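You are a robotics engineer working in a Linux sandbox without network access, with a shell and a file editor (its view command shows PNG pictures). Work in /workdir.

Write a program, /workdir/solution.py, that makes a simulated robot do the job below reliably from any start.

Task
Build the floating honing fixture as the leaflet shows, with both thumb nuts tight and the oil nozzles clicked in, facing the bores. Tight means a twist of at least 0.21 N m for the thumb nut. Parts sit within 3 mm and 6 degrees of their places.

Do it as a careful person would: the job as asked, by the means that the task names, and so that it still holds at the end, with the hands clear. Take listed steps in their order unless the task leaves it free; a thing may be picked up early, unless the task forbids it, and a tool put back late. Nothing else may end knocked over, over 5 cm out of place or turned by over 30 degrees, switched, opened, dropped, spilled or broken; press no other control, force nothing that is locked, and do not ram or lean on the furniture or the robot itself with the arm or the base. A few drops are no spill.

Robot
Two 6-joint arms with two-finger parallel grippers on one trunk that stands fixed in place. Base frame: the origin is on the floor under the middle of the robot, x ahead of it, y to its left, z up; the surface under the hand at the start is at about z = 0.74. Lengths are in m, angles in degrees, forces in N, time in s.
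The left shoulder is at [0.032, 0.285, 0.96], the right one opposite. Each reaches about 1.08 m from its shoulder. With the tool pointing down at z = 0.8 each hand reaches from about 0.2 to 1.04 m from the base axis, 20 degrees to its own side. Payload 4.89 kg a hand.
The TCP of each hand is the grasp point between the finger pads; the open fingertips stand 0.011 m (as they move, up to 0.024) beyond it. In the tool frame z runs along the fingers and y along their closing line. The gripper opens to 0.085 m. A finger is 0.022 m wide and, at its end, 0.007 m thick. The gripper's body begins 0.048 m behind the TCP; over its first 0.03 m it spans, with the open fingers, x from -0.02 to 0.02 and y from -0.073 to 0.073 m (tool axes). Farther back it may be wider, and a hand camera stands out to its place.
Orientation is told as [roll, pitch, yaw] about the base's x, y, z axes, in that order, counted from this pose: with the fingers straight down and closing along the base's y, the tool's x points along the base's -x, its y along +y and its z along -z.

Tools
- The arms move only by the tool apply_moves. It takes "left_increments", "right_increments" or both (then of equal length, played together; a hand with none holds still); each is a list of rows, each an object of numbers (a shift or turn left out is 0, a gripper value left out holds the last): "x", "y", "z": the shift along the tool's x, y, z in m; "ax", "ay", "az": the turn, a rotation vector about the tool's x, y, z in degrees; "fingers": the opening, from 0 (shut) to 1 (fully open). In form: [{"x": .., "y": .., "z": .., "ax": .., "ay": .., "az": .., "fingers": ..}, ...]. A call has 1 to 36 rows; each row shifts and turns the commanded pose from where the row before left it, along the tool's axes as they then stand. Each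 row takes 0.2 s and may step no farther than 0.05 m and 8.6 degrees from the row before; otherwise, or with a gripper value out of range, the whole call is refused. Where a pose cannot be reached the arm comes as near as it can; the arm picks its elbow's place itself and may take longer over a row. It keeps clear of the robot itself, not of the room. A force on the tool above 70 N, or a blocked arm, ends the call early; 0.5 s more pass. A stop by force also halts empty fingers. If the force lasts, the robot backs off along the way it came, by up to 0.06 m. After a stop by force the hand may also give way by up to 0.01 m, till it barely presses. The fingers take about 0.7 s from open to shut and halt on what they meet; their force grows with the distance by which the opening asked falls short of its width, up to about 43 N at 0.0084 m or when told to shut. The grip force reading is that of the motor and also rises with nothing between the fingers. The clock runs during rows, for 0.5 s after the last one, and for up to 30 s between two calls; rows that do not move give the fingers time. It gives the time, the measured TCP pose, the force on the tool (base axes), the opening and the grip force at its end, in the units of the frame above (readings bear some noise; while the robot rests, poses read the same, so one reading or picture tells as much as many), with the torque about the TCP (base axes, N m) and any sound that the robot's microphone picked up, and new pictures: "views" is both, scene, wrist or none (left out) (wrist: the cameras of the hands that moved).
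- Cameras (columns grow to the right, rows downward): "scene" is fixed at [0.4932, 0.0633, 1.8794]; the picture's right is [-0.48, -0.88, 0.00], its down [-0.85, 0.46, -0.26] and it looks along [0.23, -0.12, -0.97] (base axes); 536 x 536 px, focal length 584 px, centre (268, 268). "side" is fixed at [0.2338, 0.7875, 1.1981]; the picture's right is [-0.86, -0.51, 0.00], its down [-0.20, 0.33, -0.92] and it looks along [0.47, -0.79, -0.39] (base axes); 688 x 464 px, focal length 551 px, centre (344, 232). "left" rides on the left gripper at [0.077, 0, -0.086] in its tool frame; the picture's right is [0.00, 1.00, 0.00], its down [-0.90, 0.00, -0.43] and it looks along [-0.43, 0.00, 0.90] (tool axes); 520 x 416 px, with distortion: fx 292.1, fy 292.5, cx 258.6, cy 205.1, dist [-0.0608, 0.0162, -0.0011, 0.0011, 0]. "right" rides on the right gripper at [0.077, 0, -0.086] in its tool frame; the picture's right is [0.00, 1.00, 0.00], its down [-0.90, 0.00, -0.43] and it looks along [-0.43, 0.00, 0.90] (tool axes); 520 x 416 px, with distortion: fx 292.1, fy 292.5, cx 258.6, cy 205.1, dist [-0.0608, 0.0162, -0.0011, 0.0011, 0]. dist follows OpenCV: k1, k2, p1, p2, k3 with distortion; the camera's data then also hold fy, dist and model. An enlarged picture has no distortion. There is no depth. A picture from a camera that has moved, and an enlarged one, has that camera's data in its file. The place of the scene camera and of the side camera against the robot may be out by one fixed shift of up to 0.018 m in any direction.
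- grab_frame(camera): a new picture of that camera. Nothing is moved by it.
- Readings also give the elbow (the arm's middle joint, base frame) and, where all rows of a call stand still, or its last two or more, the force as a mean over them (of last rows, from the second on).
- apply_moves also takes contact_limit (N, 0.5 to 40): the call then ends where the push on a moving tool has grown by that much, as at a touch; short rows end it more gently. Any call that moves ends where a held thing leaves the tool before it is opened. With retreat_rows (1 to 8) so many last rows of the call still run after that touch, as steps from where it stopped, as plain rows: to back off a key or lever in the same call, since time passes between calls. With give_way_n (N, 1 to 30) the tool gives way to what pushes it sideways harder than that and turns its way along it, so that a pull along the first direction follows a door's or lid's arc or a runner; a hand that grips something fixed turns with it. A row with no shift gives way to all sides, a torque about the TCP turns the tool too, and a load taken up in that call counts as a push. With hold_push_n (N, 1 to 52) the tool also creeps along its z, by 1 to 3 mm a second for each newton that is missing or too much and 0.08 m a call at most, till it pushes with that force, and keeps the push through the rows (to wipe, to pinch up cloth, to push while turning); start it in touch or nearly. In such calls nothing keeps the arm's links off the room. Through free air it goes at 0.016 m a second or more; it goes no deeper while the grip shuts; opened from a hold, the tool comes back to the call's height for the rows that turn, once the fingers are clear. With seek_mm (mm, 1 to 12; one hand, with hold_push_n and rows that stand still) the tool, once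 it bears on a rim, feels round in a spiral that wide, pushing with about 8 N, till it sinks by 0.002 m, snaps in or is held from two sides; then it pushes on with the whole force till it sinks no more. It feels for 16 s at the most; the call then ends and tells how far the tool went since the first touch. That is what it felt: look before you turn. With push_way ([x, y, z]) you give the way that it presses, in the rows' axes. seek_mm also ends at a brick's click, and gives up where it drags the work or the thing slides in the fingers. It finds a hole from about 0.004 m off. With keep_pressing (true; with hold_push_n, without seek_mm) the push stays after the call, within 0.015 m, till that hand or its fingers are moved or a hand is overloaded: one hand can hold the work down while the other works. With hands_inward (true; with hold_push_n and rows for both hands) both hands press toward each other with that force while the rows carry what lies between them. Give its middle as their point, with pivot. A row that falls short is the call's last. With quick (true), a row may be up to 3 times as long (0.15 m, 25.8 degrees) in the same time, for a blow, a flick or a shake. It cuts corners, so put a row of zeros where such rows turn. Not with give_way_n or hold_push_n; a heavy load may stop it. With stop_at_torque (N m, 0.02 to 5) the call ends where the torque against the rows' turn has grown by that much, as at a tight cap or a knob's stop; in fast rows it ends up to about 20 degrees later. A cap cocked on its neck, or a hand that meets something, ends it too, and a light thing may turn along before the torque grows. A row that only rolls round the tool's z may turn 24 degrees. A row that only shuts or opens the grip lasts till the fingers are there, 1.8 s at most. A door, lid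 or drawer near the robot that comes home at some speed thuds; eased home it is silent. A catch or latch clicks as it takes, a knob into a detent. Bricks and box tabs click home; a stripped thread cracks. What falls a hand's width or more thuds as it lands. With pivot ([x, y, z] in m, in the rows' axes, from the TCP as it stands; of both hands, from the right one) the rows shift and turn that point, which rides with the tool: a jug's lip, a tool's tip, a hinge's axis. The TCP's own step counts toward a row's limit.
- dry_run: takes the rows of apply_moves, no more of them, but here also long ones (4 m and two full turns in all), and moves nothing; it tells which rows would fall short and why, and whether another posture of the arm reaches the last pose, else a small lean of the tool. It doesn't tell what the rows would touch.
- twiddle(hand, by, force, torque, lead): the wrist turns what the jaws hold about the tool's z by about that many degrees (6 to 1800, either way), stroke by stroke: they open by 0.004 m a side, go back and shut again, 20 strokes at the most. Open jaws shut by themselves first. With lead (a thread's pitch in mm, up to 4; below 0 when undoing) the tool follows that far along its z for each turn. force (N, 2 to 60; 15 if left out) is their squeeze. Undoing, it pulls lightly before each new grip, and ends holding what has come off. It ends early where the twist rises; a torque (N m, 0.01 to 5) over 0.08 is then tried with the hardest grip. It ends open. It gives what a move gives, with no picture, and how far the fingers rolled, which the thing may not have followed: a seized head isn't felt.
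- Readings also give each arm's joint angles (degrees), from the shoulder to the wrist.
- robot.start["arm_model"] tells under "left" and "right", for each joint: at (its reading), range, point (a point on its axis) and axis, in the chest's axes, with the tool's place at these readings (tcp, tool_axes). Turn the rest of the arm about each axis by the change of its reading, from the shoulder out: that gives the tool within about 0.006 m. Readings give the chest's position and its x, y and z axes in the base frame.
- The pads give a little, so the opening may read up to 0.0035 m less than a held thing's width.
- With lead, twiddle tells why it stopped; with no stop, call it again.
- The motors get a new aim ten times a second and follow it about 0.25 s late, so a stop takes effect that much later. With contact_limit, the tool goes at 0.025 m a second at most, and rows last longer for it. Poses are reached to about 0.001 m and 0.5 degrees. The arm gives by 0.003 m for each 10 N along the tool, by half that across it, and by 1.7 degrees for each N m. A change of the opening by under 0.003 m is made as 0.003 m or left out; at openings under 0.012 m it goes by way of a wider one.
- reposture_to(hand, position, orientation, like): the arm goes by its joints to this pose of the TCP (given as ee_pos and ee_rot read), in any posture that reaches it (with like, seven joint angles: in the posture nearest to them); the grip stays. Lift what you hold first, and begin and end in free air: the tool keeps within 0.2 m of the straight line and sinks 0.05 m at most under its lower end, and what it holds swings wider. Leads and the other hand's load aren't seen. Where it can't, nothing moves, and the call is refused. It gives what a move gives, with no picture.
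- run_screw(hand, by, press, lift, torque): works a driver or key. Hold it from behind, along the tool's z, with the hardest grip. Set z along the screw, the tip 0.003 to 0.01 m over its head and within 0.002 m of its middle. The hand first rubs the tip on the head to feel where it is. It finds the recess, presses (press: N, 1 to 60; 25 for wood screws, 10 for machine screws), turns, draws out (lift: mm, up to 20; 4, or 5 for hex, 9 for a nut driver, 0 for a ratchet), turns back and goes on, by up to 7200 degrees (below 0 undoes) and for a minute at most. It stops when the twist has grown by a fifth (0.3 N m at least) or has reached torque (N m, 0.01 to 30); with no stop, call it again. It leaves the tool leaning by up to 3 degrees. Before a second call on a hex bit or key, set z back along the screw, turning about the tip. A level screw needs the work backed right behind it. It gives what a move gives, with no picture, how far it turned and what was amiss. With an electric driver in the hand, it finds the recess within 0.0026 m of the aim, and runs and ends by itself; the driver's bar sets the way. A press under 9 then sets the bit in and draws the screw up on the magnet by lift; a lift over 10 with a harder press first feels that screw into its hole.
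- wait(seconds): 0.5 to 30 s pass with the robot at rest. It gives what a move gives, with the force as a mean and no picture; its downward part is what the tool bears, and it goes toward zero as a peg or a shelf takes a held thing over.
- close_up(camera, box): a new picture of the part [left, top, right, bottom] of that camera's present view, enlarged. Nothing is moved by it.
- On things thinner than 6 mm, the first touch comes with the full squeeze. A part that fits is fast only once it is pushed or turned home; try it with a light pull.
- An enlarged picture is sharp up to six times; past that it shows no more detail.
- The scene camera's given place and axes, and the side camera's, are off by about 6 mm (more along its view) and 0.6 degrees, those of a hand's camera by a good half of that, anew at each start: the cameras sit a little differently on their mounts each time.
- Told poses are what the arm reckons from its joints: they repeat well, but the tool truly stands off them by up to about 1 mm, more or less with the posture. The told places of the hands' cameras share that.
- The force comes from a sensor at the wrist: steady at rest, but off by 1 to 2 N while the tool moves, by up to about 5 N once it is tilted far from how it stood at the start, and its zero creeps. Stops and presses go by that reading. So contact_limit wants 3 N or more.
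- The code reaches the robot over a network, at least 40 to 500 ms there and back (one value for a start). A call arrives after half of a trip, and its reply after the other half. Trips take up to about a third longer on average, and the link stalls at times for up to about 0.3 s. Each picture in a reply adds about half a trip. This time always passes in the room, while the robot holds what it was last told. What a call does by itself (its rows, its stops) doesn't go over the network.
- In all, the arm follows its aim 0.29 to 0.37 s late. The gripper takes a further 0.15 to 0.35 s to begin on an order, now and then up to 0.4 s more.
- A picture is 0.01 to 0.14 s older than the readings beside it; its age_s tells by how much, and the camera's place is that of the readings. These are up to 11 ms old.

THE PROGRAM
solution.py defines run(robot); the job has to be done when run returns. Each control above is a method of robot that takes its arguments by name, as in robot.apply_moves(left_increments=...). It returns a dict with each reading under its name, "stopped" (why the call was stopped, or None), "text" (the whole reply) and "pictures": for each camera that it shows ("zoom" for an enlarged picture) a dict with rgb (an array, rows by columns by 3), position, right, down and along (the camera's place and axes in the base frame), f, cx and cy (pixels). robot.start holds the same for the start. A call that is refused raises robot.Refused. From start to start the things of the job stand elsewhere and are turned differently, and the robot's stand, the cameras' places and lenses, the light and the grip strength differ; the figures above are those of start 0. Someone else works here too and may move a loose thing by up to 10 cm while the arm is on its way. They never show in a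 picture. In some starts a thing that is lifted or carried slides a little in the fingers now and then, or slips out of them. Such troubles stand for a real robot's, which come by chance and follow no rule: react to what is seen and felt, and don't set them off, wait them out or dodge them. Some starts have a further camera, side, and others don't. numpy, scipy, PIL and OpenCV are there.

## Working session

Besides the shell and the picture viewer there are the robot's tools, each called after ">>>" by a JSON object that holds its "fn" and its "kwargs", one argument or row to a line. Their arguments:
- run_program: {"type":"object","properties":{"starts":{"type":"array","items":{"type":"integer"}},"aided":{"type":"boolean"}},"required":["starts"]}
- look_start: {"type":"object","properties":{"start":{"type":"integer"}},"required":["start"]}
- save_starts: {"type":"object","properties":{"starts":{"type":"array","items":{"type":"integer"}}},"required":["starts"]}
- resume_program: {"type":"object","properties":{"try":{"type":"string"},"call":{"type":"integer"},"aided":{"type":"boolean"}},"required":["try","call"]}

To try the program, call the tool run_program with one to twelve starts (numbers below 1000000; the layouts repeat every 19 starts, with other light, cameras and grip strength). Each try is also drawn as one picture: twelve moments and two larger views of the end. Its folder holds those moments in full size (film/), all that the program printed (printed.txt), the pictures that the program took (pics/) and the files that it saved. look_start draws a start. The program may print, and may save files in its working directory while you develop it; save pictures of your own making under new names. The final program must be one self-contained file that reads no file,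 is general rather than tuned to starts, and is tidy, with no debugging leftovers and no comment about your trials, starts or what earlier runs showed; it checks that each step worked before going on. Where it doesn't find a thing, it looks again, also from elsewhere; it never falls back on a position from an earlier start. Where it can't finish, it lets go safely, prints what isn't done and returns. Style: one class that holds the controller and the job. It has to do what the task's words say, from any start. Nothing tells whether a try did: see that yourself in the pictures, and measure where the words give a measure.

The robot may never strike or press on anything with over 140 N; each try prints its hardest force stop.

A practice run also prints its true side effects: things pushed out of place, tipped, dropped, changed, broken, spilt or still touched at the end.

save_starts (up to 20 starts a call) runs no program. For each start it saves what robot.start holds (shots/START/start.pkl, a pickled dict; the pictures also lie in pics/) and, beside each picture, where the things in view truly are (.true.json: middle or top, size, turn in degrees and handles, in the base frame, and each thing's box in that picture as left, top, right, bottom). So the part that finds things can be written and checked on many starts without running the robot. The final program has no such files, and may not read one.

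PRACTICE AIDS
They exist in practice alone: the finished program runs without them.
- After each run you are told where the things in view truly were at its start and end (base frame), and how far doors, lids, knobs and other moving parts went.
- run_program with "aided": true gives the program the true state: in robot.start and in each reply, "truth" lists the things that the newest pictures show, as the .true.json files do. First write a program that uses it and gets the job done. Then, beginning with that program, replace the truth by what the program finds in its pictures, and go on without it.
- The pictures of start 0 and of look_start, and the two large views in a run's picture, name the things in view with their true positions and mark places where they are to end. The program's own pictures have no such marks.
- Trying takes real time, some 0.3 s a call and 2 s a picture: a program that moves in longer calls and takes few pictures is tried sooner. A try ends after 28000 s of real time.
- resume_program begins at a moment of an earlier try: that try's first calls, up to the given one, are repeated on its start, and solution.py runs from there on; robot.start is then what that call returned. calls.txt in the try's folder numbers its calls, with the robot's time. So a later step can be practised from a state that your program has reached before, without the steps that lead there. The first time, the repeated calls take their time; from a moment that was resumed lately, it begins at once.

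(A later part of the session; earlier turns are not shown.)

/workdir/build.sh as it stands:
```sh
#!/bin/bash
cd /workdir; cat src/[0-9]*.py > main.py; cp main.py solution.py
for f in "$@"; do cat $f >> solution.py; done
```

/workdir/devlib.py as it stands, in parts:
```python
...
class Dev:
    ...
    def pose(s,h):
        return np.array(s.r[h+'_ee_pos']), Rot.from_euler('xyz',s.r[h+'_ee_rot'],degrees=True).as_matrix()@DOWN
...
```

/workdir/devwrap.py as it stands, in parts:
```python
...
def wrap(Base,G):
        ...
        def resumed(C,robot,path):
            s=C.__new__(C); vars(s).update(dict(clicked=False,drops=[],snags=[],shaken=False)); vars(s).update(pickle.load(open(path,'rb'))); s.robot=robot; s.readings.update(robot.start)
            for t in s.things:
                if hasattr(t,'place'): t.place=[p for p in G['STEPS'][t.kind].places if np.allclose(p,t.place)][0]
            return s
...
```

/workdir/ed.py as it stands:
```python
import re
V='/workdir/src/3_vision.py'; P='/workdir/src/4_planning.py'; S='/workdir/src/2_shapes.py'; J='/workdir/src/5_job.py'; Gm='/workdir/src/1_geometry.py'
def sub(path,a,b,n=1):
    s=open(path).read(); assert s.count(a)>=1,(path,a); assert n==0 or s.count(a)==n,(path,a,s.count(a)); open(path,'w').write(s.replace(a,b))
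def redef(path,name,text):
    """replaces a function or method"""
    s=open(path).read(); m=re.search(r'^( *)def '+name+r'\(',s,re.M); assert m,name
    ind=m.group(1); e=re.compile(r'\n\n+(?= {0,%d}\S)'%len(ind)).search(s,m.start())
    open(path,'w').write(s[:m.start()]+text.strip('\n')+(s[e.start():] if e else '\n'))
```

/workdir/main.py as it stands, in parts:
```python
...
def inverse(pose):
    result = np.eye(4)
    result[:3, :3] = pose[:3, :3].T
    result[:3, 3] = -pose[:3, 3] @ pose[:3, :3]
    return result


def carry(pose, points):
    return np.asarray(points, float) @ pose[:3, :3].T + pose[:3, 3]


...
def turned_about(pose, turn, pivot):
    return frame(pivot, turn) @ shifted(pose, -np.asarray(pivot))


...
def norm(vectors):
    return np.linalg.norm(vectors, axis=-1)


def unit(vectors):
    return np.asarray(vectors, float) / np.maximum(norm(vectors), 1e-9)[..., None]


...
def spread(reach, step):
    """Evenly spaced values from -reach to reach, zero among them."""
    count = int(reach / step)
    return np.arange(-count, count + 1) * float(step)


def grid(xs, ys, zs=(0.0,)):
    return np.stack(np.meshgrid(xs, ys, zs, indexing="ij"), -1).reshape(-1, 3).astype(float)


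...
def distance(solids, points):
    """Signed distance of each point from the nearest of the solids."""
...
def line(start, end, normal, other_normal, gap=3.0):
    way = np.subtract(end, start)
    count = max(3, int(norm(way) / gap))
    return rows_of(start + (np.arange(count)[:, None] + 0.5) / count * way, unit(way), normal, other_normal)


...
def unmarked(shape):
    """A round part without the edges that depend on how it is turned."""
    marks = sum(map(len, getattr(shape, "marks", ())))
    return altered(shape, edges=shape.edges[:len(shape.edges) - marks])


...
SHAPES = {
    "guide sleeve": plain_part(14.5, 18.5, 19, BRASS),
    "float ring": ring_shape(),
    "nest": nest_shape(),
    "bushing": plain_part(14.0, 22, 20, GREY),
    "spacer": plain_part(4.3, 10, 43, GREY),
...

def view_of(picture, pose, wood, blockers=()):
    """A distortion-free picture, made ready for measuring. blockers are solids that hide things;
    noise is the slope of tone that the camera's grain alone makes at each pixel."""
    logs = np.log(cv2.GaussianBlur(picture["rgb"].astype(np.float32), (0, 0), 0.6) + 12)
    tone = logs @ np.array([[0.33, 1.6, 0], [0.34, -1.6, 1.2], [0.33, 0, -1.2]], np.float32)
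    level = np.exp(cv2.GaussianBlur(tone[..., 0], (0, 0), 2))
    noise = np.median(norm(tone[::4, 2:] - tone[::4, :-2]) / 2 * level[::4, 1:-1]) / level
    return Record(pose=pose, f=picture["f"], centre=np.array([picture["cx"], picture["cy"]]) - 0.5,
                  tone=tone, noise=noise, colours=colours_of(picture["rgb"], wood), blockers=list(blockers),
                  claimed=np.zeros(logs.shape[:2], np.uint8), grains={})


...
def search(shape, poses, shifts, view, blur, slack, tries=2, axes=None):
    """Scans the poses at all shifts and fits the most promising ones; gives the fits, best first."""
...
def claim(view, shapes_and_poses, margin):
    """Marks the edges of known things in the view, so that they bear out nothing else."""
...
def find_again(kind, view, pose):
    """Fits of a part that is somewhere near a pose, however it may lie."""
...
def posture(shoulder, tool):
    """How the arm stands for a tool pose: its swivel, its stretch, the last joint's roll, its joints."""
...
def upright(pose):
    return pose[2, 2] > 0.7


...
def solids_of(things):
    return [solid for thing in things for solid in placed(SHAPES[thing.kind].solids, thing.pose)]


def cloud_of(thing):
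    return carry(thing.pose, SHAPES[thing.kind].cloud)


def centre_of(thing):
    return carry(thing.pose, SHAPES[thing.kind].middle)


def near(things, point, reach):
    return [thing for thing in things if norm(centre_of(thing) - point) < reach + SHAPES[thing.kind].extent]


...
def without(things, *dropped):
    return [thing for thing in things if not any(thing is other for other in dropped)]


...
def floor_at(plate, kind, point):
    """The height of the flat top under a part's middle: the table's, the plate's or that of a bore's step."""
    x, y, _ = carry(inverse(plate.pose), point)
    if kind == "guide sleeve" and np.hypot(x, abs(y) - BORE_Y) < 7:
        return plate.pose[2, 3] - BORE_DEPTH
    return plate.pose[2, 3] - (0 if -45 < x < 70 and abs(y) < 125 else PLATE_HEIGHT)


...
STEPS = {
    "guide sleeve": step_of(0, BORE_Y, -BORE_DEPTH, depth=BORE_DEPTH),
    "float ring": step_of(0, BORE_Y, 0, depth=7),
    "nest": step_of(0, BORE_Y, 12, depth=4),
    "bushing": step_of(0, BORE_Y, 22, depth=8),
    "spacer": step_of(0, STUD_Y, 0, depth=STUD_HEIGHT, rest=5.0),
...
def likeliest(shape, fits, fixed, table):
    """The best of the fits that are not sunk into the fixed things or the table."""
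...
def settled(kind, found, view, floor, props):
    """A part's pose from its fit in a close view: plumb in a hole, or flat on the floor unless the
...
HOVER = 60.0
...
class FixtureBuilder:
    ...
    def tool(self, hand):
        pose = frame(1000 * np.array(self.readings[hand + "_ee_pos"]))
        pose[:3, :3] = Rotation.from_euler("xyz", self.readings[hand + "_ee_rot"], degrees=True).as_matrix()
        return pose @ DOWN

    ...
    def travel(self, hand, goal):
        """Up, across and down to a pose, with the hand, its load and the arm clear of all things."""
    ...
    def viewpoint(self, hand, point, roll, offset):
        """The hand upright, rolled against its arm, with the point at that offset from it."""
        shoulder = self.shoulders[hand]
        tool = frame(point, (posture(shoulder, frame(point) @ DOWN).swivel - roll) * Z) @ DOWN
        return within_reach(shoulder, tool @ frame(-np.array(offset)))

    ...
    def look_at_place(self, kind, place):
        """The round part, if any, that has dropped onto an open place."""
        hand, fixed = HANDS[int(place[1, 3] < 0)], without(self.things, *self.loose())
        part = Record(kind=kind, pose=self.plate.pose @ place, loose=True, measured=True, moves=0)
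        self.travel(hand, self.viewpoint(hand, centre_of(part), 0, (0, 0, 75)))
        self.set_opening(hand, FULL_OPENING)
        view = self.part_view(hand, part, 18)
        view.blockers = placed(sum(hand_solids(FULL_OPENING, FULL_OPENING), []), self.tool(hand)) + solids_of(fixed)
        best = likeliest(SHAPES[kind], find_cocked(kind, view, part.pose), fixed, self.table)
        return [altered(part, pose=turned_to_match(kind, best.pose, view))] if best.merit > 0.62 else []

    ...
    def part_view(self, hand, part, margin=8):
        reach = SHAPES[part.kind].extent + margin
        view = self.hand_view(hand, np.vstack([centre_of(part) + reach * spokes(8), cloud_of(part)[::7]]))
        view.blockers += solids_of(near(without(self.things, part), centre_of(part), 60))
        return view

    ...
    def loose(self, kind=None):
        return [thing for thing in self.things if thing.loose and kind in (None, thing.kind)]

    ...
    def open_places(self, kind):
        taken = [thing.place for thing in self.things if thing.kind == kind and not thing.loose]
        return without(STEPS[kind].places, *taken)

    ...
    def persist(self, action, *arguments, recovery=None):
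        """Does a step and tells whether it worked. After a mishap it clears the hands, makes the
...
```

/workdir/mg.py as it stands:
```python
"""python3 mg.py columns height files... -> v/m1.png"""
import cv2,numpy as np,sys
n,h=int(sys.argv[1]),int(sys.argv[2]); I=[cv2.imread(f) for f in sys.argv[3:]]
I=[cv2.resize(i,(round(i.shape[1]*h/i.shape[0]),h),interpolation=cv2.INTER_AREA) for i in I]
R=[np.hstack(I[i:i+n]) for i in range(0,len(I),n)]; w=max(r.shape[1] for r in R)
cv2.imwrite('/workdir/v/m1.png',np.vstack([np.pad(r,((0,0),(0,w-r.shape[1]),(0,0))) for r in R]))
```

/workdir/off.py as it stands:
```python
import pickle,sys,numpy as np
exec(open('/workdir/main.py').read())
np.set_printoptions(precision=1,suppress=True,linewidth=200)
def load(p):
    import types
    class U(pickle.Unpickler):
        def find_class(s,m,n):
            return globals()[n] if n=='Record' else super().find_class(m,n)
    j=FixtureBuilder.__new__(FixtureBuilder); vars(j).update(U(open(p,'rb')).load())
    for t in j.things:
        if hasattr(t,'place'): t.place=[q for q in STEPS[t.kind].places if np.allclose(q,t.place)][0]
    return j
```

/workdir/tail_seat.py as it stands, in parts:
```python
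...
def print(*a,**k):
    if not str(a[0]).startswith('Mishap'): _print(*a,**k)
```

```bash
cd /workdir && python3 - <<'E'
exec(open('/workdir/off.py').read())
import glob
R=[]
for f in sorted(glob.glob('runs/042*/p0*.pkl')):
    p=pickle.load(open(f,'rb')); d=pickle.load(open(f.replace('/p0','/d0'),'rb')); kind,pose=d['items'][0]
    if kind=='guide sleeve' or p['truth'] is None: continue
    sol=solids_of([Record(kind=k,pose=q) for k,q in p['fixed']]); D=distance(sol,carry(pose,SHAPES[kind].cloud))
    if p['truth'] or kind=='bushing': R.append((bool(p['truth']),kind[-5:],round(float(D.min()),1),round(float((D<-2).mean()),2)))
print([r[1:] for r in R if r[0]]); print([r[1:] for r in R if not r[0]])
E
awk "/INJECT spacer/{f=1} f" runs/042_start28/log.txt | grep -v "CHECKPOINT\| plate \|  ~\|NEST\|PLACE" | sed 's/  */ /g; s/array//g; s/sup=.*mer/mer/' | cut -c1-120 | head -34; ls runs/042_start28/*see_spacer.jpg | tr '\n' ' '
```

```text
[('nest', -0.9, 0.0), ('nest', -1.9, 0.0), ('shing', -0.4, 0.0), (' ring', -0.3, 0.0), (' ring', -0.4, 0.0), ('nest', 0.3, 0.0), ('shing', -1.1, 0.0), ('pacer', -3.7, 0.02), (' ring', -0.5, 0.0), ('nest', -0.7, 0.0), ('shing', -2.1, 0.01), ('shing', -1.5, 0.0), (' ring', -1.2, 0.0), ('nest', -1.0, 0.0), ('shing', -1.8, 0.0), (' ring', -0.7, 0.0), (' ring', -0.7, 0.0), ('nest', -0.9, 0.0), ('shing', -0.9, 0.0), ('shing', -1.5, 0.0), (' ring', -1.3, 0.0), ('nest', 1.0, 0.0), ('shing', -0.8, 0.0)]
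[('shing', -3.5, 0.02), ('shing', -4.1, 0.02), ('shing', -4.2, 0.02), ('shing', -3.7, 0.02), ('shing', -3.4, 0.02), ('shing', -3.3, 0.02), ('shing', -2.3, 0.01), ('shing', -3.3, 0.02)]
[558 1056s] INJECT spacer [ 1.2 -4.1 82.2] [ -4.7 -10.4 -1.3] [(([ -3., -186., -10.]), 90), (([-197., -287., 1.]), 0)]
[558 1056s] !!! dropped on purpose: spacer
[580 1093s] survey [('thumb nut', 790, -207, 750, 1.0)] lack {'spacer': 1}
[592 1145s] inspect left bridge [811.2 274.2 740. ] tilt0.0 yaw23.6 moved [ 0.9 0.5 -6.5] mer=0.82
[596 1157s] inspect right spacer [ 613.4 -288.7 740. ] tilt0.0 yaw-0.0 moved [ 0.9 0.9 -0.1] mer=0.68
[596 1157s] GRASP right spacer (0, 30, 0, 0) cost 0.1 open 34.0
[600 1165s] closed 20.1 of 20.0 F [0.0, 0.7, -0.1] 46.6
[604 1170s] hold spacer shift [ 0.2 -0.9 -0.1] [-0.1 0.3 -0. ] mer=0.88
[612 1186s] feel spacer 0.4 F [0.4, 0.8, -0.1]
[612 1186s] IN spacer off [1.1 0.4 0.4] cost 0.8 [808.4 -92. 814.4] tilt0.3 yaw-134.8 F [0.4, 0.8, -0.1]
[616 1191s] SEAT right spacer [-0.3 0.5 0.7] tilt0.2 yaw-0.1 mer=0.79
[638 1335s] !!! no spacer can be gripped
[654 1374s] survey [('spacer', 807, -186, 751, -0.0)] lack {}
[663 1407s] plan 37.8 right spacer ('faces', 0, 270, 0, 0) None False
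[668 1414s] inspect right spacer [ 820.9 -202.5 751.2] tilt88.3 yaw-138.6 moved [0. 0. 0.] mer=0.27
[668 1414s] !!! the spacer is not where it was seen
[684 1438s] survey [('spacer', 478, -698, 763, 0.2)] lack {}
[693 1476s] plan 18.3 right spacer ('turn', 50, 0) None False
[696 1485s] inspect right spacer [ 498.6 -700.8 758.9] tilt78.8 yaw-99.3 moved [0. 0. 0.] mer=0.03
[696 1485s] !!! the spacer is not where it was seen
[713 1512s] survey [] lack {'spacer': 1}
[725 1563s] inspect left bridge [811.1 274.2 740. ] tilt0.0 yaw23.6 moved [ 0.8 0.5 -6.4] mer=0.83
[749 1720s] !!! no spacer can be gripped
[766 1762s] survey [('spacer', 807, -186, 750, -0.0)] lack {}
[774 1796s] plan 37.8 right spacer ('faces', 0, 270, 0, 0) None False
[779 1804s] inspect right spacer [ 821.8 -201.8 751. ] tilt88.6 yaw-135.8 moved [0. 0. 0.] mer=0.33
[779 1804s] !!! the spacer is not where it was seen
[796 1830s] survey [('spacer', 478, -698, 763, 0.1)] lack {}
[806 1871s] plan 18.0 right spacer ('turn', 50, 0) None False
[811 1883s] inspect right spacer [ 498.8 -700.5 759.9] tilt81.6 yaw-98.4 moved [0. 0. 0.] mer=0.04
[811 1883s] !!! the spacer is not where it was seen
[827 1909s] survey [] lack {'spacer': 1}
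[839 1963s] inspect left bridge [811.1 274.6 740. ] tilt0.0 yaw23.6 moved [ 0.8 0.9 -6.6] mer=0.81
[863 2126s] !!! no spacer can be gripped
runs/042_start28/d0548_see_spacer.jpg runs/042_start28/d0596_see_spacer.jpg runs/042_start28/d0668_see_spacer.jpg runs/042_start28/d0696_see_spacer.jpg runs/042_start28/d0779_see_spacer.jpg runs/042_start28/d0811_see_spacer.jpg runs/042_start28/d0893_see_spacer.jpg runs/042_start28/d0923_see_spacer.jpg runs/042_start28/d0966_see_spacer.jpg 
```

```bash
cd /workdir && python3 mg.py 3 300 runs/042_start28/d0668_see_spacer.jpg runs/042_start28/d0779_see_spacer.jpg runs/042_start28/d0893_see_spacer.jpg; awk "/INJECT spacer/{f=1} f" runs/042_start26/log.txt | grep -v "CHECKPOINT\| plate \|  ~\|NEST\|PLACE\|hold\|feel\|closed" | sed 's/  */ /g; s/array//g; s/sup=.*mer/mer/' | cut -c1-120 | head -20
```

```text
[412 819s] INJECT spacer [ 1.6 -6.4 73.3] [-5.4 3.9 -1.3] [(([-110., 77., -10.]), 90), (([213., -7., 1.]), 0)]
[412 819s] !!! dropped on purpose: spacer
[434 858s] survey [] lack {'spacer': 1}
[447 896s] inspect left bridge [924. 402.5 753.3] tilt13.1 yaw103.5 moved [ 5.3 2.5 -13.2] mer=0.92
[447 896s] GRASP left bridge (0, 0, 0) cost 0.9 open 62
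[458 918s] ASIDE bridge [589.4 179.8 740. ] tilt0.0 yaw103.2
[476 976s] survey [('spacer', 1151, 659, 765, 0.7)] lack {}
[476 976s] plan 15.5 left spacer (40, 30, 0, 0) None False
[478 991s] inspect left spacer [1023.6 95.2 740. ] tilt0.0 yaw0.0 moved [ 0.9 -0. -0.1] mer=0.85
[478 991s] plan 14.6 left spacer (40, 30, 0, 0) None False
[478 991s] GRASP left spacer (40, 30, 0, 0) cost 7.6 open 34.0
[490 1017s] ASIDE spacer [689.9 59.3 740. ] tilt0.0 yaw-29.8
[492 1023s] inspect left spacer [691.3 59.6 740. ] tilt0.0 yaw-0.0 moved [1.4 0.3 0. ] mer=0.74
[492 1023s] GRASP left spacer (0, 30, 0, 0) cost 0.0 open 34.0
[506 1050s] IN spacer off [-0.1 -1.1 -0.4] cost 0.0 [810.6 191.8 815. ] tilt1.1 yaw135.2 F [-1.2, 0.1, 5.7]
[511 1057s] SEAT left spacer [ 0.1 -0.6 1.1] tilt0.1 yaw-0.1 mer=0.88
[511 1057s] plan 500.0 left spacer 0 None False
[514 1062s] inspect left spacer [1137.3 665.3 749.9] tilt43.5 yaw56.9 moved [0. 0. 0.] mer=0.01
[514 1062s] !!! the spacer is not where it was seen
[540 1161s] survey [('spacer', 737, -230, 764, 0.6)] lack {}
```

View /workdir/v/m1.png

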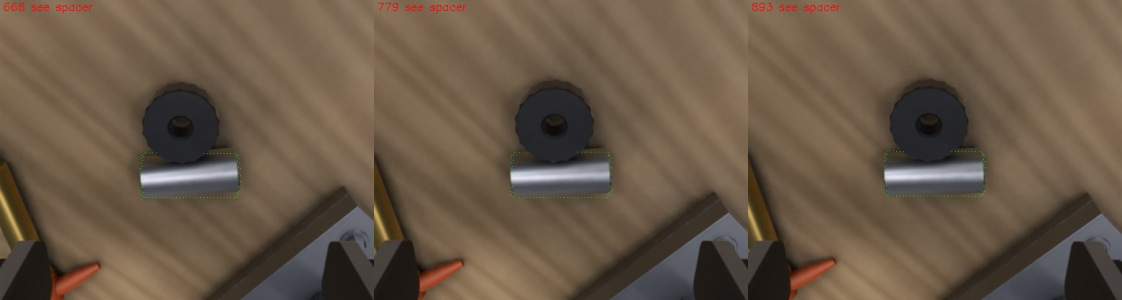

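```bash
cd /workdir && ls runs/042_start28/pics | sed -n '1,3p;100,102p' | tr '\n' ' '; cat > sp.py <<'E'
exec(open('/workdir/off.py').read())
import glob,json
from PIL import Image
MODE=0
def facing_edges(shape, pose, eye):
    eye = carry(inverse(pose), eye)
    sight = unit(eye - shape.edges[:, :3])
    facing = np.maximum((sight * shape.edges[:, 6:9]).sum(1), (sight * shape.edges[:, 9:]).sum(1)) > 0.05
    edges = [shape.edges[facing]]
    for start, end, first, last in shape.rods:
        axis = unit(np.subtract(end, start))
        across = eye - start - np.dot(eye - start, axis) * axis
        if norm(across) > 1.3 * max(first, last):
            cosine = max(first, last) / norm(across)
            for side in (-1, 1):
                outs = [cosine * unit(across) + side * np.sqrt(1 - cosine ** 2) * np.cross(axis, unit(across))]
                if MODE and abs(pose[2,2])<.3:
                    outs=outs[:MODE==1]+[unit(unit(across)+side*unit(np.cross(axis,pose[2,:3])))]
                for out in outs: edges.append(line(start + first * out, end + last * out, out, out, 1.5))
    edges = np.vstack(edges)
    return carry(pose, edges[:, :3]), edges[:, 3:6] @ pose[:3, :3].T
def dview(d):
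    return view_of(dict(rgb=d['rgb'],f=d['f'],cx=d['centre'][0]+.5,cy=d['centre'][1]+.5),d['pose'],d['woods']['right'],d['blockers'])
E
python3 - <<'E'
exec(open('/workdir/sp.py').read())
for kind in('spacer','bushing','guide_sleeve'):
  print(kind); last=None;n=0
  for f in sorted(glob.glob(f'runs/0[1-4]*/d*_see_{kind}.jpg'))[::-1]:
    d=pickle.load(open(f.split('_see')[0]+'.pkl','rb')); k,pose=d['items'][0]
    if abs(pose[2,2])>.2 or abs(carry(pose,SHAPES[k].cloud)[:,2].min()-d['table']-10)>14: continue
    if last is not None and norm(last-pose[:3,3])<5: continue
    v=dview(d); r=[]
    for MODE in(0,1,2):
        b=search(SHAPES[k],[turned_about(pose,t*Z,carry(pose,SHAPES[k].middle)) for t in(0,-5,5)],grid(spread(6,2),spread(6,2)),v,2.0,[3,3,4,6,6,6])
        r.append(b[0] if b else None)
    if not all(r) or max(x.colour for x in r)<.6: continue
    last=pose[:3,3]; n+=1
    print(f[5:17],f.split('/')[-1][1:5],[round(float(x.merit),2) for x in r],[round(float(norm(carry(x.pose,SHAPES[k].middle)-carry(pose,SHAPES[k].middle))),1) for x in r],'z%.0f'%(pose[2,3]-d['table']))
    if n>(15 if kind=='spacer' else 4): break
E
```

```text
000_left.json 000_left.png 000_right.json 1033_zoom.png 1034_zoom.json 1034_zoom.png spacer
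042_start29/ 0546 [0.73, 0.51, 0.54] [0.7, 0.6, 2.7] z10
042_start28/ 0923 [0.31, 0.5, 0.29] [3.5, 1.0, 2.2] z10
042_start28/ 0893 [0.36, 0.55, 0.43] [7.1, 0.6, 1.5] z11
042_start27/ 0594 [0.74, 0.57, 0.52] [1.0, 1.3, 1.2] z10
042_start26/ 0678 [0.69, 0.56, 0.52] [2.4, 2.3, 2.3] z10
042_start23/ 0555 [0.59, 0.47, 0.5] [0.8, 0.4, 1.4] z10
042_start23/ 0509 [0.72, 0.62, 0.42] [1.1, 1.6, 3.4] z30
042_start19/ 0696 [0.73, 0.63, 0.63] [0.2, 0.4, 0.4] z10
042_start19/ 0679 [0.84, 0.56, 0.44] [1.3, 3.9, 2.2] z30
042_start19/ 0654 [0.85, 0.61, 0.53] [0.1, 0.9, 0.1] z30
042_start19/ 0588 [0.72, 0.59, 0.55] [2.1, 2.2, 2.2] z10
042_start19/ 0557 [0.79, 0.52, 0.38] [1.4, 0.7, 1.2] z10
041_start26/ 0958 [0.76, 0.62, 0.56] [2.1, 2.1, 2.1] z10
041_start26/ 0881 [0.63, 0.45, 0.18] [0.6, 3.2, 5.5] z10
041_start24/ 0446 [0.64, 0.58, 0.48] [2.8, 3.5, 3.3] z10
041_start22/ 0602 [0.76, 0.62, 0.52] [0.3, 0.8, 0.8] z10
bushing
021_start124 0371 [0.76, 0.66, 0.64] [0.3, 0.3, 0.3] z22
021_start124 0357 [0.79, 0.7, 0.69] [0.9, 1.0, 0.8] z22
guide_sleeve
041_start24/ 0155 [0.89, 0.81, 0.78] [0.1, 0.1, 0.1] z18
041_start21/ 0144 [0.88, 0.76, 0.68] [0.2, 0.3, 1.2] z38
041_start20/ 0137 [0.9, 0.8, 0.78] [0.0, 0.1, 0.1] z18
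032_start224 0152 [0.87, 0.82, 0.79] [1.2, 1.1, 1.2] z18
025_start199 0087 [0.87, 0.79, 0.78] [1.7, 1.7, 1.8] z18
```

```bash
cd /workdir && python3 - <<'E'
from ed import *
redef(J,'inspect','''
    def find_closely(self, hand, part):
        """The best fit of a loose part near to where it was seen, and the view that shows it."""
        shape, view = unmarked(SHAPES[part.kind]), self.part_view(hand, part)
        fixed = near(without(self.things, *self.loose()), centre_of(part), 80)
        lowest = cloud_of(part)[:, 2].min()
        turns, lifts = (0,), (0,)
        if part.kind in ("bridge", "nozzle") or lowest > self.table + 3:
            lifts = [lift for lift in spread(15, 3) if lowest + lift > self.table - 4]
        if not upright(part.pose):
            turns = (0, -5, 5)
        poses = [turned_about(part.pose, turn * Z, centre_of(part)) for turn in turns]
        fits = search(shape, poses, grid(spread(14, 2), spread(14, 2), lifts), view, 2.0, [3, 3, 4, 6, 6, 6])
        best = likeliest(shape, fits, fixed, self.table)
        if best.merit < 0.66:
            wider = self.part_view(hand, part, 40)
            claim(wider, [(SHAPES[thing.kind], thing.pose) for thing in fixed], 1.0)
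            other = likeliest(shape, find_again(part.kind, wider, part.pose), fixed, self.table)
            if other.merit > max(best.merit + 0.06, 0.55):
                return other, wider
        return best, view

    def inspect(self, hand, part):
        """Measures a loose part with the hand's camera, from another side if it is not made out."""
        shape, (best, view) = SHAPES[part.kind], self.find_closely(hand, part)
        if best.merit < 0.45:
            roll = posture(self.shoulders[hand], self.tool(hand)).roll
            offset = (HOVER + shape.extent) * Z
            self.travel(hand, self.viewpoint(hand, centre_of(part), roll - np.copysign(90, roll), offset))
            best, view = self.find_closely(hand, part)
        part.measured = best.merit >= 0.45
        if not part.measured:
            self.doubts.append(Record(kind=part.kind, pose=part.pose))
            raise RuntimeError(f"the {part.kind} is not where it was seen")
        floor = floor_at(self.plate, part.kind, carry(best.pose, shape.middle))
        props = solids_of(near(without(self.things, part), centre_of(part), shape.extent + 40))
        part.pose = settled(part.kind, best, view, floor, props)
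''')
sub(J,'if best.merit > 0.62 else []','if best.merit > 0.7 else []')
E
ls runs/042_start28/ck6*.pkl; grep -n "CHECKPOINT 654" runs/042_start28/log.txt; grep -n "^65[2-6] " runs/042_start28/calls.txt
cat > tail_res.py <<'E'

import sys,time,pickle,os,traceback; sys.path.insert(0,'/workdir')
from devwrap import wrap
def run(robot):
    Dev=wrap(FixtureBuilder,globals()); path,n=open('/workdir/resume.txt').read().split()
    job=Dev.resumed(robot,path); job.inject=job.at_seat=0; going=True
    for kind in list(STEPS)[:int(n)]:
        while going and job.open_places(kind): going=job.persist(job.fit_part,kind,recovery=job.take_stock)
    print('GOOD' if going else 'FAILED')
E
echo "/workdir/runs/042_start28/ck654.pkl 5" > resume.txt; ./build.sh tail_res.py
```

```text
runs/042_start28/ck616.pkl
runs/042_start28/ck654.pkl
runs/042_start28/ck684.pkl
205:[654 1374s] CHECKPOINT 654
652:652 1375.0 s close_up
653:653 1375.2 s close_up
654:654 1375.4 s close_up
655:655 1391.5 s apply_moves
656:656 1392.6 s apply_moves
```

>>> {"fn": "resume_program", "kwargs": {
  "try": "042_start28",
  "call": 654,
  "aided": true
}}

```text
start 28: the program ran to its end; ended at 1505 s after 61 calls; force stops 0; side effects: none; picture: runs/043_start28/film.png
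truly, at the start (base frame, m): bronze guide sleeve middle [0.569, 0.149, 0.749], turned 25.0 degrees; brass float ring middle [0.69, 0.472, 0.748], turned 103.0 degrees; black nest middle [0.713, 0.383, 0.749], turned 104.0 degrees; raw bushing middle [0.678, 0.026, 0.75], turned -49.0 degrees; spacer sleeve middle [0.709, -0.445, 0.761], turned 60.0 degrees; bronze guide sleeve middle [0.942, -0.096, 0.749], turned 161.0 degrees; brass float ring middle [0.951, 0.083, 0.748], turned -49.0 degrees; black nest middle [0.864, 0.286, 0.749], turned 131.0 degrees; raw bushing middle [0.657, -0.179, 0.75], turned 159.0 degrees; spacer sleeve middle [0.613, -0.288, 0.761], turned 42.0 degrees; blue clamp bridge middle [0.812, 0.274, 0.746], turned 114.0 degrees; thumb nut middle [0.905, -0.348, 0.75], turned 86.0 degrees; oil nozzle middle [0.879, -0.22, 0.745], turned 148.0 degrees; thumb nut middle [0.797, -0.197, 0.75], turned -99.0 degrees; oil nozzle middle [1.024, -0.259, 0.745], turned 48.0 degrees
truly, at the end (base frame, m): bronze guide sleeve middle [0.81, -0.037, 0.757], turned 62.0 degrees; brass float ring middle [0.81, 0.037, 0.768], turned 90.0 degrees; black nest middle [0.81, 0.037, 0.781], turned -180.0 degrees; raw bushing middle [0.81, -0.036, 0.792], turned -66.0 degrees; spacer sleeve middle [0.809, 0.092, 0.781], turned -97.0 degrees; bronze guide sleeve middle [0.81, 0.037, 0.757], turned 131.0 degrees; brass float ring middle [0.81, -0.037, 0.768], turned -90.0 degrees; black nest middle [0.809, -0.036, 0.781], turned 180.0 degrees; raw bushing middle [0.81, 0.037, 0.792], turned 152.0 degrees; spacer sleeve middle [0.809, -0.092, 0.781], turned 87.0 degrees; blue clamp bridge middle [0.812, 0.274, 0.746], turned 114.0 degrees; thumb nut middle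 [0.905, -0.348, 0.75], turned 86.0 degrees; oil nozzle middle [0.879, -0.22, 0.745], turned 148.0 degrees; thumb nut middle [0.79, -0.206, 0.75], turned -97.0 degrees; oil nozzle middle [1.024, -0.259, 0.745], turned 48.0 degrees; leaflet middle [1.131, 0.027, 0.873], turned -95.0 degrees
GOOD
```

```bash
cd /workdir && grep -v "CHECKPOINT\| plate \|  ~\|NEST\|PLACE\|hold\|feel\|closed" runs/043_start28/log.txt | sed 's/  */ /g; s/array//g; s/sup=.*mer/mer/' | cut -c1-120 | head -24
```

```text
[662 1395s] plan 37.8 right spacer ('faces', 0, 270, 0, 0) None False
[669 1410s] inspect right spacer [ 822.4 -201.3 749.9] tilt90.0 yaw-131.2 moved [ 1.5 1.2 -1.3] mer=0.75
[669 1410s] plan 37.8 right spacer ('faces', 0, 270, 0, 0) None False
[671 1415s] inspect right spacer [ 822.8 -200.8 750. ] tilt90.0 yaw-131.2 moved [0.4 0.5 0. ] mer=0.66
[671 1415s] plan 37.0 right spacer ('faces', 0, 270, 0, 0) None False
[671 1415s] GRASP right spacer ('faces', 0, 270, 0, 0) cost 30.0 open 57.0
[682 1435s] ASIDE spacer [ 666.5 -134.6 750. ] tilt90.0 yaw-131.2
[682 1435s] plan 20.2 right spacer ('turn', -40, 0) None False
[684 1441s] inspect right spacer [ 667. -135.6 750. ] tilt90.0 yaw-131.2 moved [ 0.5 -1. -0. ] mer=0.67
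[684 1441s] plan 19.5 right spacer ('turn', -40, 0) None False
[684 1441s] GRASP right spacer ('turn', -40, 0) cost 5.5 open 34.0
[696 1463s] ASIDE spacer [ 649.8 -119.1 740. ] tilt0.0 yaw-132.4
[700 1476s] inspect left spacer [ 649.5 -118.3 740. ] tilt0.0 yaw-0.0 moved [-0.3 0.8 0. ] mer=0.69
[700 1476s] GRASP left spacer (0, 30, 0, 0) cost 0.1 open 34.0
[711 1500s] IN spacer off [-0.4 -0.6 0.4] cost 0.0 [809.4 93. 814.3] tilt0.7 yaw134.6 F [0.5, 1.1, 0.9]
[715 1505s] SEAT left spacer [-0.3 -0.1 0.6] tilt0.2 yaw-0.0 mer=0.71
```

```bash
cd /workdir && diff -r src_v8 src | grep -c '^[<>]' && ./build.sh && python3 -c "import ast;ast.parse(open('solution.py').read());print('parses')" && awk 'length>120' solution.py | wc -l && diff final_v1.py solution.py
```

```text
86
parses
0
356c356
< PLATE_HEIGHT, STUD_HEIGHT = 20.0, 66.0
---
> PLATE_HEIGHT, STUD_HEIGHT, BORE_DEPTH = 20.0, 66.0, 12.0
773a774,783
> def find_cocked(kind, view, seat):
>     """Fits of a round part that sits on its seat, or is stuck on the way there."""
>     shape = unmarked(SHAPES[kind])
>     leans = [0 * X] + [tilt * way for tilt in (10, 20, 32, 45, 58) for way in spokes(6 + tilt // 3)]
>     poses = [turned_about(seat, lean, carry(seat, shape.middle)) for lean in leans]
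>     shifts = grid(spread(10, 2), spread(10, 2), (0, 4, 8))
>     fits = search(shape, poses, shifts, view, 2.0, [3, 3, 4, 8, 8, 8], 6, np.eye(4))
>     return fits + [fit(shape, seat, [view], [2, 2, 2, 2, 2, 2], 2.0)]
> 
> 
1010,1011c1020,1021
<     grips = [grip_at((tilt, end), seat, end, tilt, -min(8, shape.radius - 2), width, 20)
<              for end, tilt in product((0, 180), TILTS)]
---
>     grips = [grip_at((tilt, end, x), seat @ frame(x * X), end, tilt, -min(8, shape.radius - 2), width, 20 + abs(x))
>              for end, tilt, x in product((0, 180), TILTS, spread(shape.height / 2 - 4, 8))]
1099,1100c1109,1110
< def floor_at(plate, point):
<     """The height of the flat top under a point: the plate's or the table's."""
---
> def floor_at(plate, kind, point):
>     """The height of the flat top under a part's middle: the table's, the plate's or that of a bore's step."""
1101a1112,1113
>     if kind == "guide sleeve" and np.hypot(x, abs(y) - BORE_Y) < 7:
>         return plate.pose[2, 3] - BORE_DEPTH
1178c1190
<     floor = floor_at(plate, carry(found.pose, shape.middle)) if kind == "nozzle" and lying else table
---
>     floor = floor_at(plate, kind, carry(found.pose, shape.middle)) if kind == "nozzle" and lying else table
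1229c1241
<     "guide sleeve": step_of(0, BORE_Y, -12, depth=12),
---
>     "guide sleeve": step_of(0, BORE_Y, -BORE_DEPTH, depth=BORE_DEPTH),
1274c1286
<         sunk = np.mean(distance(solids_of(fixed), cloud) < 1) > 0.7 or cloud[:, 2].min() < table - 12
---
>         sunk = np.mean(distance(solids_of(fixed), cloud) < 1) > 0.8 or cloud[:, 2].min() < table - 12
1568,1571c1580,1585
<     def survey(self):
<         """Finds all loose parts anew; what was measured closely is kept where it still holds."""
<         view, measured = self.scene_view(), [part for part in self.loose() if part.measured]
<         self.things = without(self.things, *self.loose())
---
>     def survey(self, landed=()):
>         """Finds the loose parts anew, but for the given ones; what was measured closely is kept where
>         it still holds."""
>         measured = [part for part in self.loose() if part.measured and not near(landed, centre_of(part), 0)]
>         view = self.scene_view()
>         self.things = without(self.things, *self.loose()) + list(landed)
1575a1590,1605
>     def look_at_place(self, kind, place):
>         """The round part, if any, that has dropped onto an open place."""
>         hand, fixed = HANDS[int(place[1, 3] < 0)], without(self.things, *self.loose())
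>         part = Record(kind=kind, pose=self.plate.pose @ place, loose=True, measured=True, moves=0)
>         self.travel(hand, self.viewpoint(hand, centre_of(part), 0, (0, 0, 75)))
>         self.set_opening(hand, FULL_OPENING)
>         view = self.part_view(hand, part, 18)
>         view.blockers = placed(sum(hand_solids(FULL_OPENING, FULL_OPENING), []), self.tool(hand)) + solids_of(fixed)
>         best = likeliest(SHAPES[kind], find_cocked(kind, view, part.pose), fixed, self.table)
>         return [altered(part, pose=turned_to_match(kind, best.pose, view))] if best.merit > 0.7 else []
> 
>     def take_stock(self, kind):
>         """Looks at the table anew; first, closely, at the places, where the scene camera tells little."""
>         places = [] if kind in ("bridge", "nozzle") else self.open_places(kind)
>         self.survey([part for place in places for part in self.look_at_place(kind, place)])
> 
1599,1600c1629,1630
<     def inspect(self, hand, part):
<         """Measures a loose part closely with the hand's camera."""
---
>     def find_closely(self, hand, part):
>         """The best fit of a loose part near to where it was seen, and the view that shows it."""
1617,1618c1647,1658
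<                 best, view = other, wider
<         part.measured = best.merit > 0.45
---
>                 return other, wider
>         return best, view
> 
>     def inspect(self, hand, part):
>         """Measures a loose part with the hand's camera, from another side if it is not made out."""
>         shape, (best, view) = SHAPES[part.kind], self.find_closely(hand, part)
>         if best.merit < 0.45:
>             roll = posture(self.shoulders[hand], self.tool(hand)).roll
>             offset = (HOVER + shape.extent) * Z
>             self.travel(hand, self.viewpoint(hand, centre_of(part), roll - np.copysign(90, roll), offset))
>             best, view = self.find_closely(hand, part)
>         part.measured = best.merit >= 0.45
1622c1662
<         floor = floor_at(self.plate, carry(best.pose, shape.middle))
---
>         floor = floor_at(self.plate, part.kind, carry(best.pose, shape.middle))
2135,2137c2175,2177
<     def persist(self, action, *arguments, survey=False):
<         """Does a step and tells whether it worked. After a mishap it clears the hands, looks at the
<         table anew if that is asked for, and tries again."""
---
>     def persist(self, action, *arguments, recovery=None):
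>         """Does a step and tells whether it worked. After a mishap it clears the hands, makes the
>         recovery, if there is one, and tries again."""
2142,2143c2182,2183
<                 if attempt and survey:
<                     self.survey()
---
>                 if attempt and recovery:
>                     recovery(*arguments)
2156c2196
<                 going = self.persist(self.fit_part, kind, survey=True)
---
>                 going = self.persist(self.fit_part, kind, recovery=self.take_stock)
```

```bash
cd /workdir && cp solution.py final_v2.py && md5sum solution.py
```

```text
c20c5dc09cdd98507828995a9de2d7ca  solution.py
```

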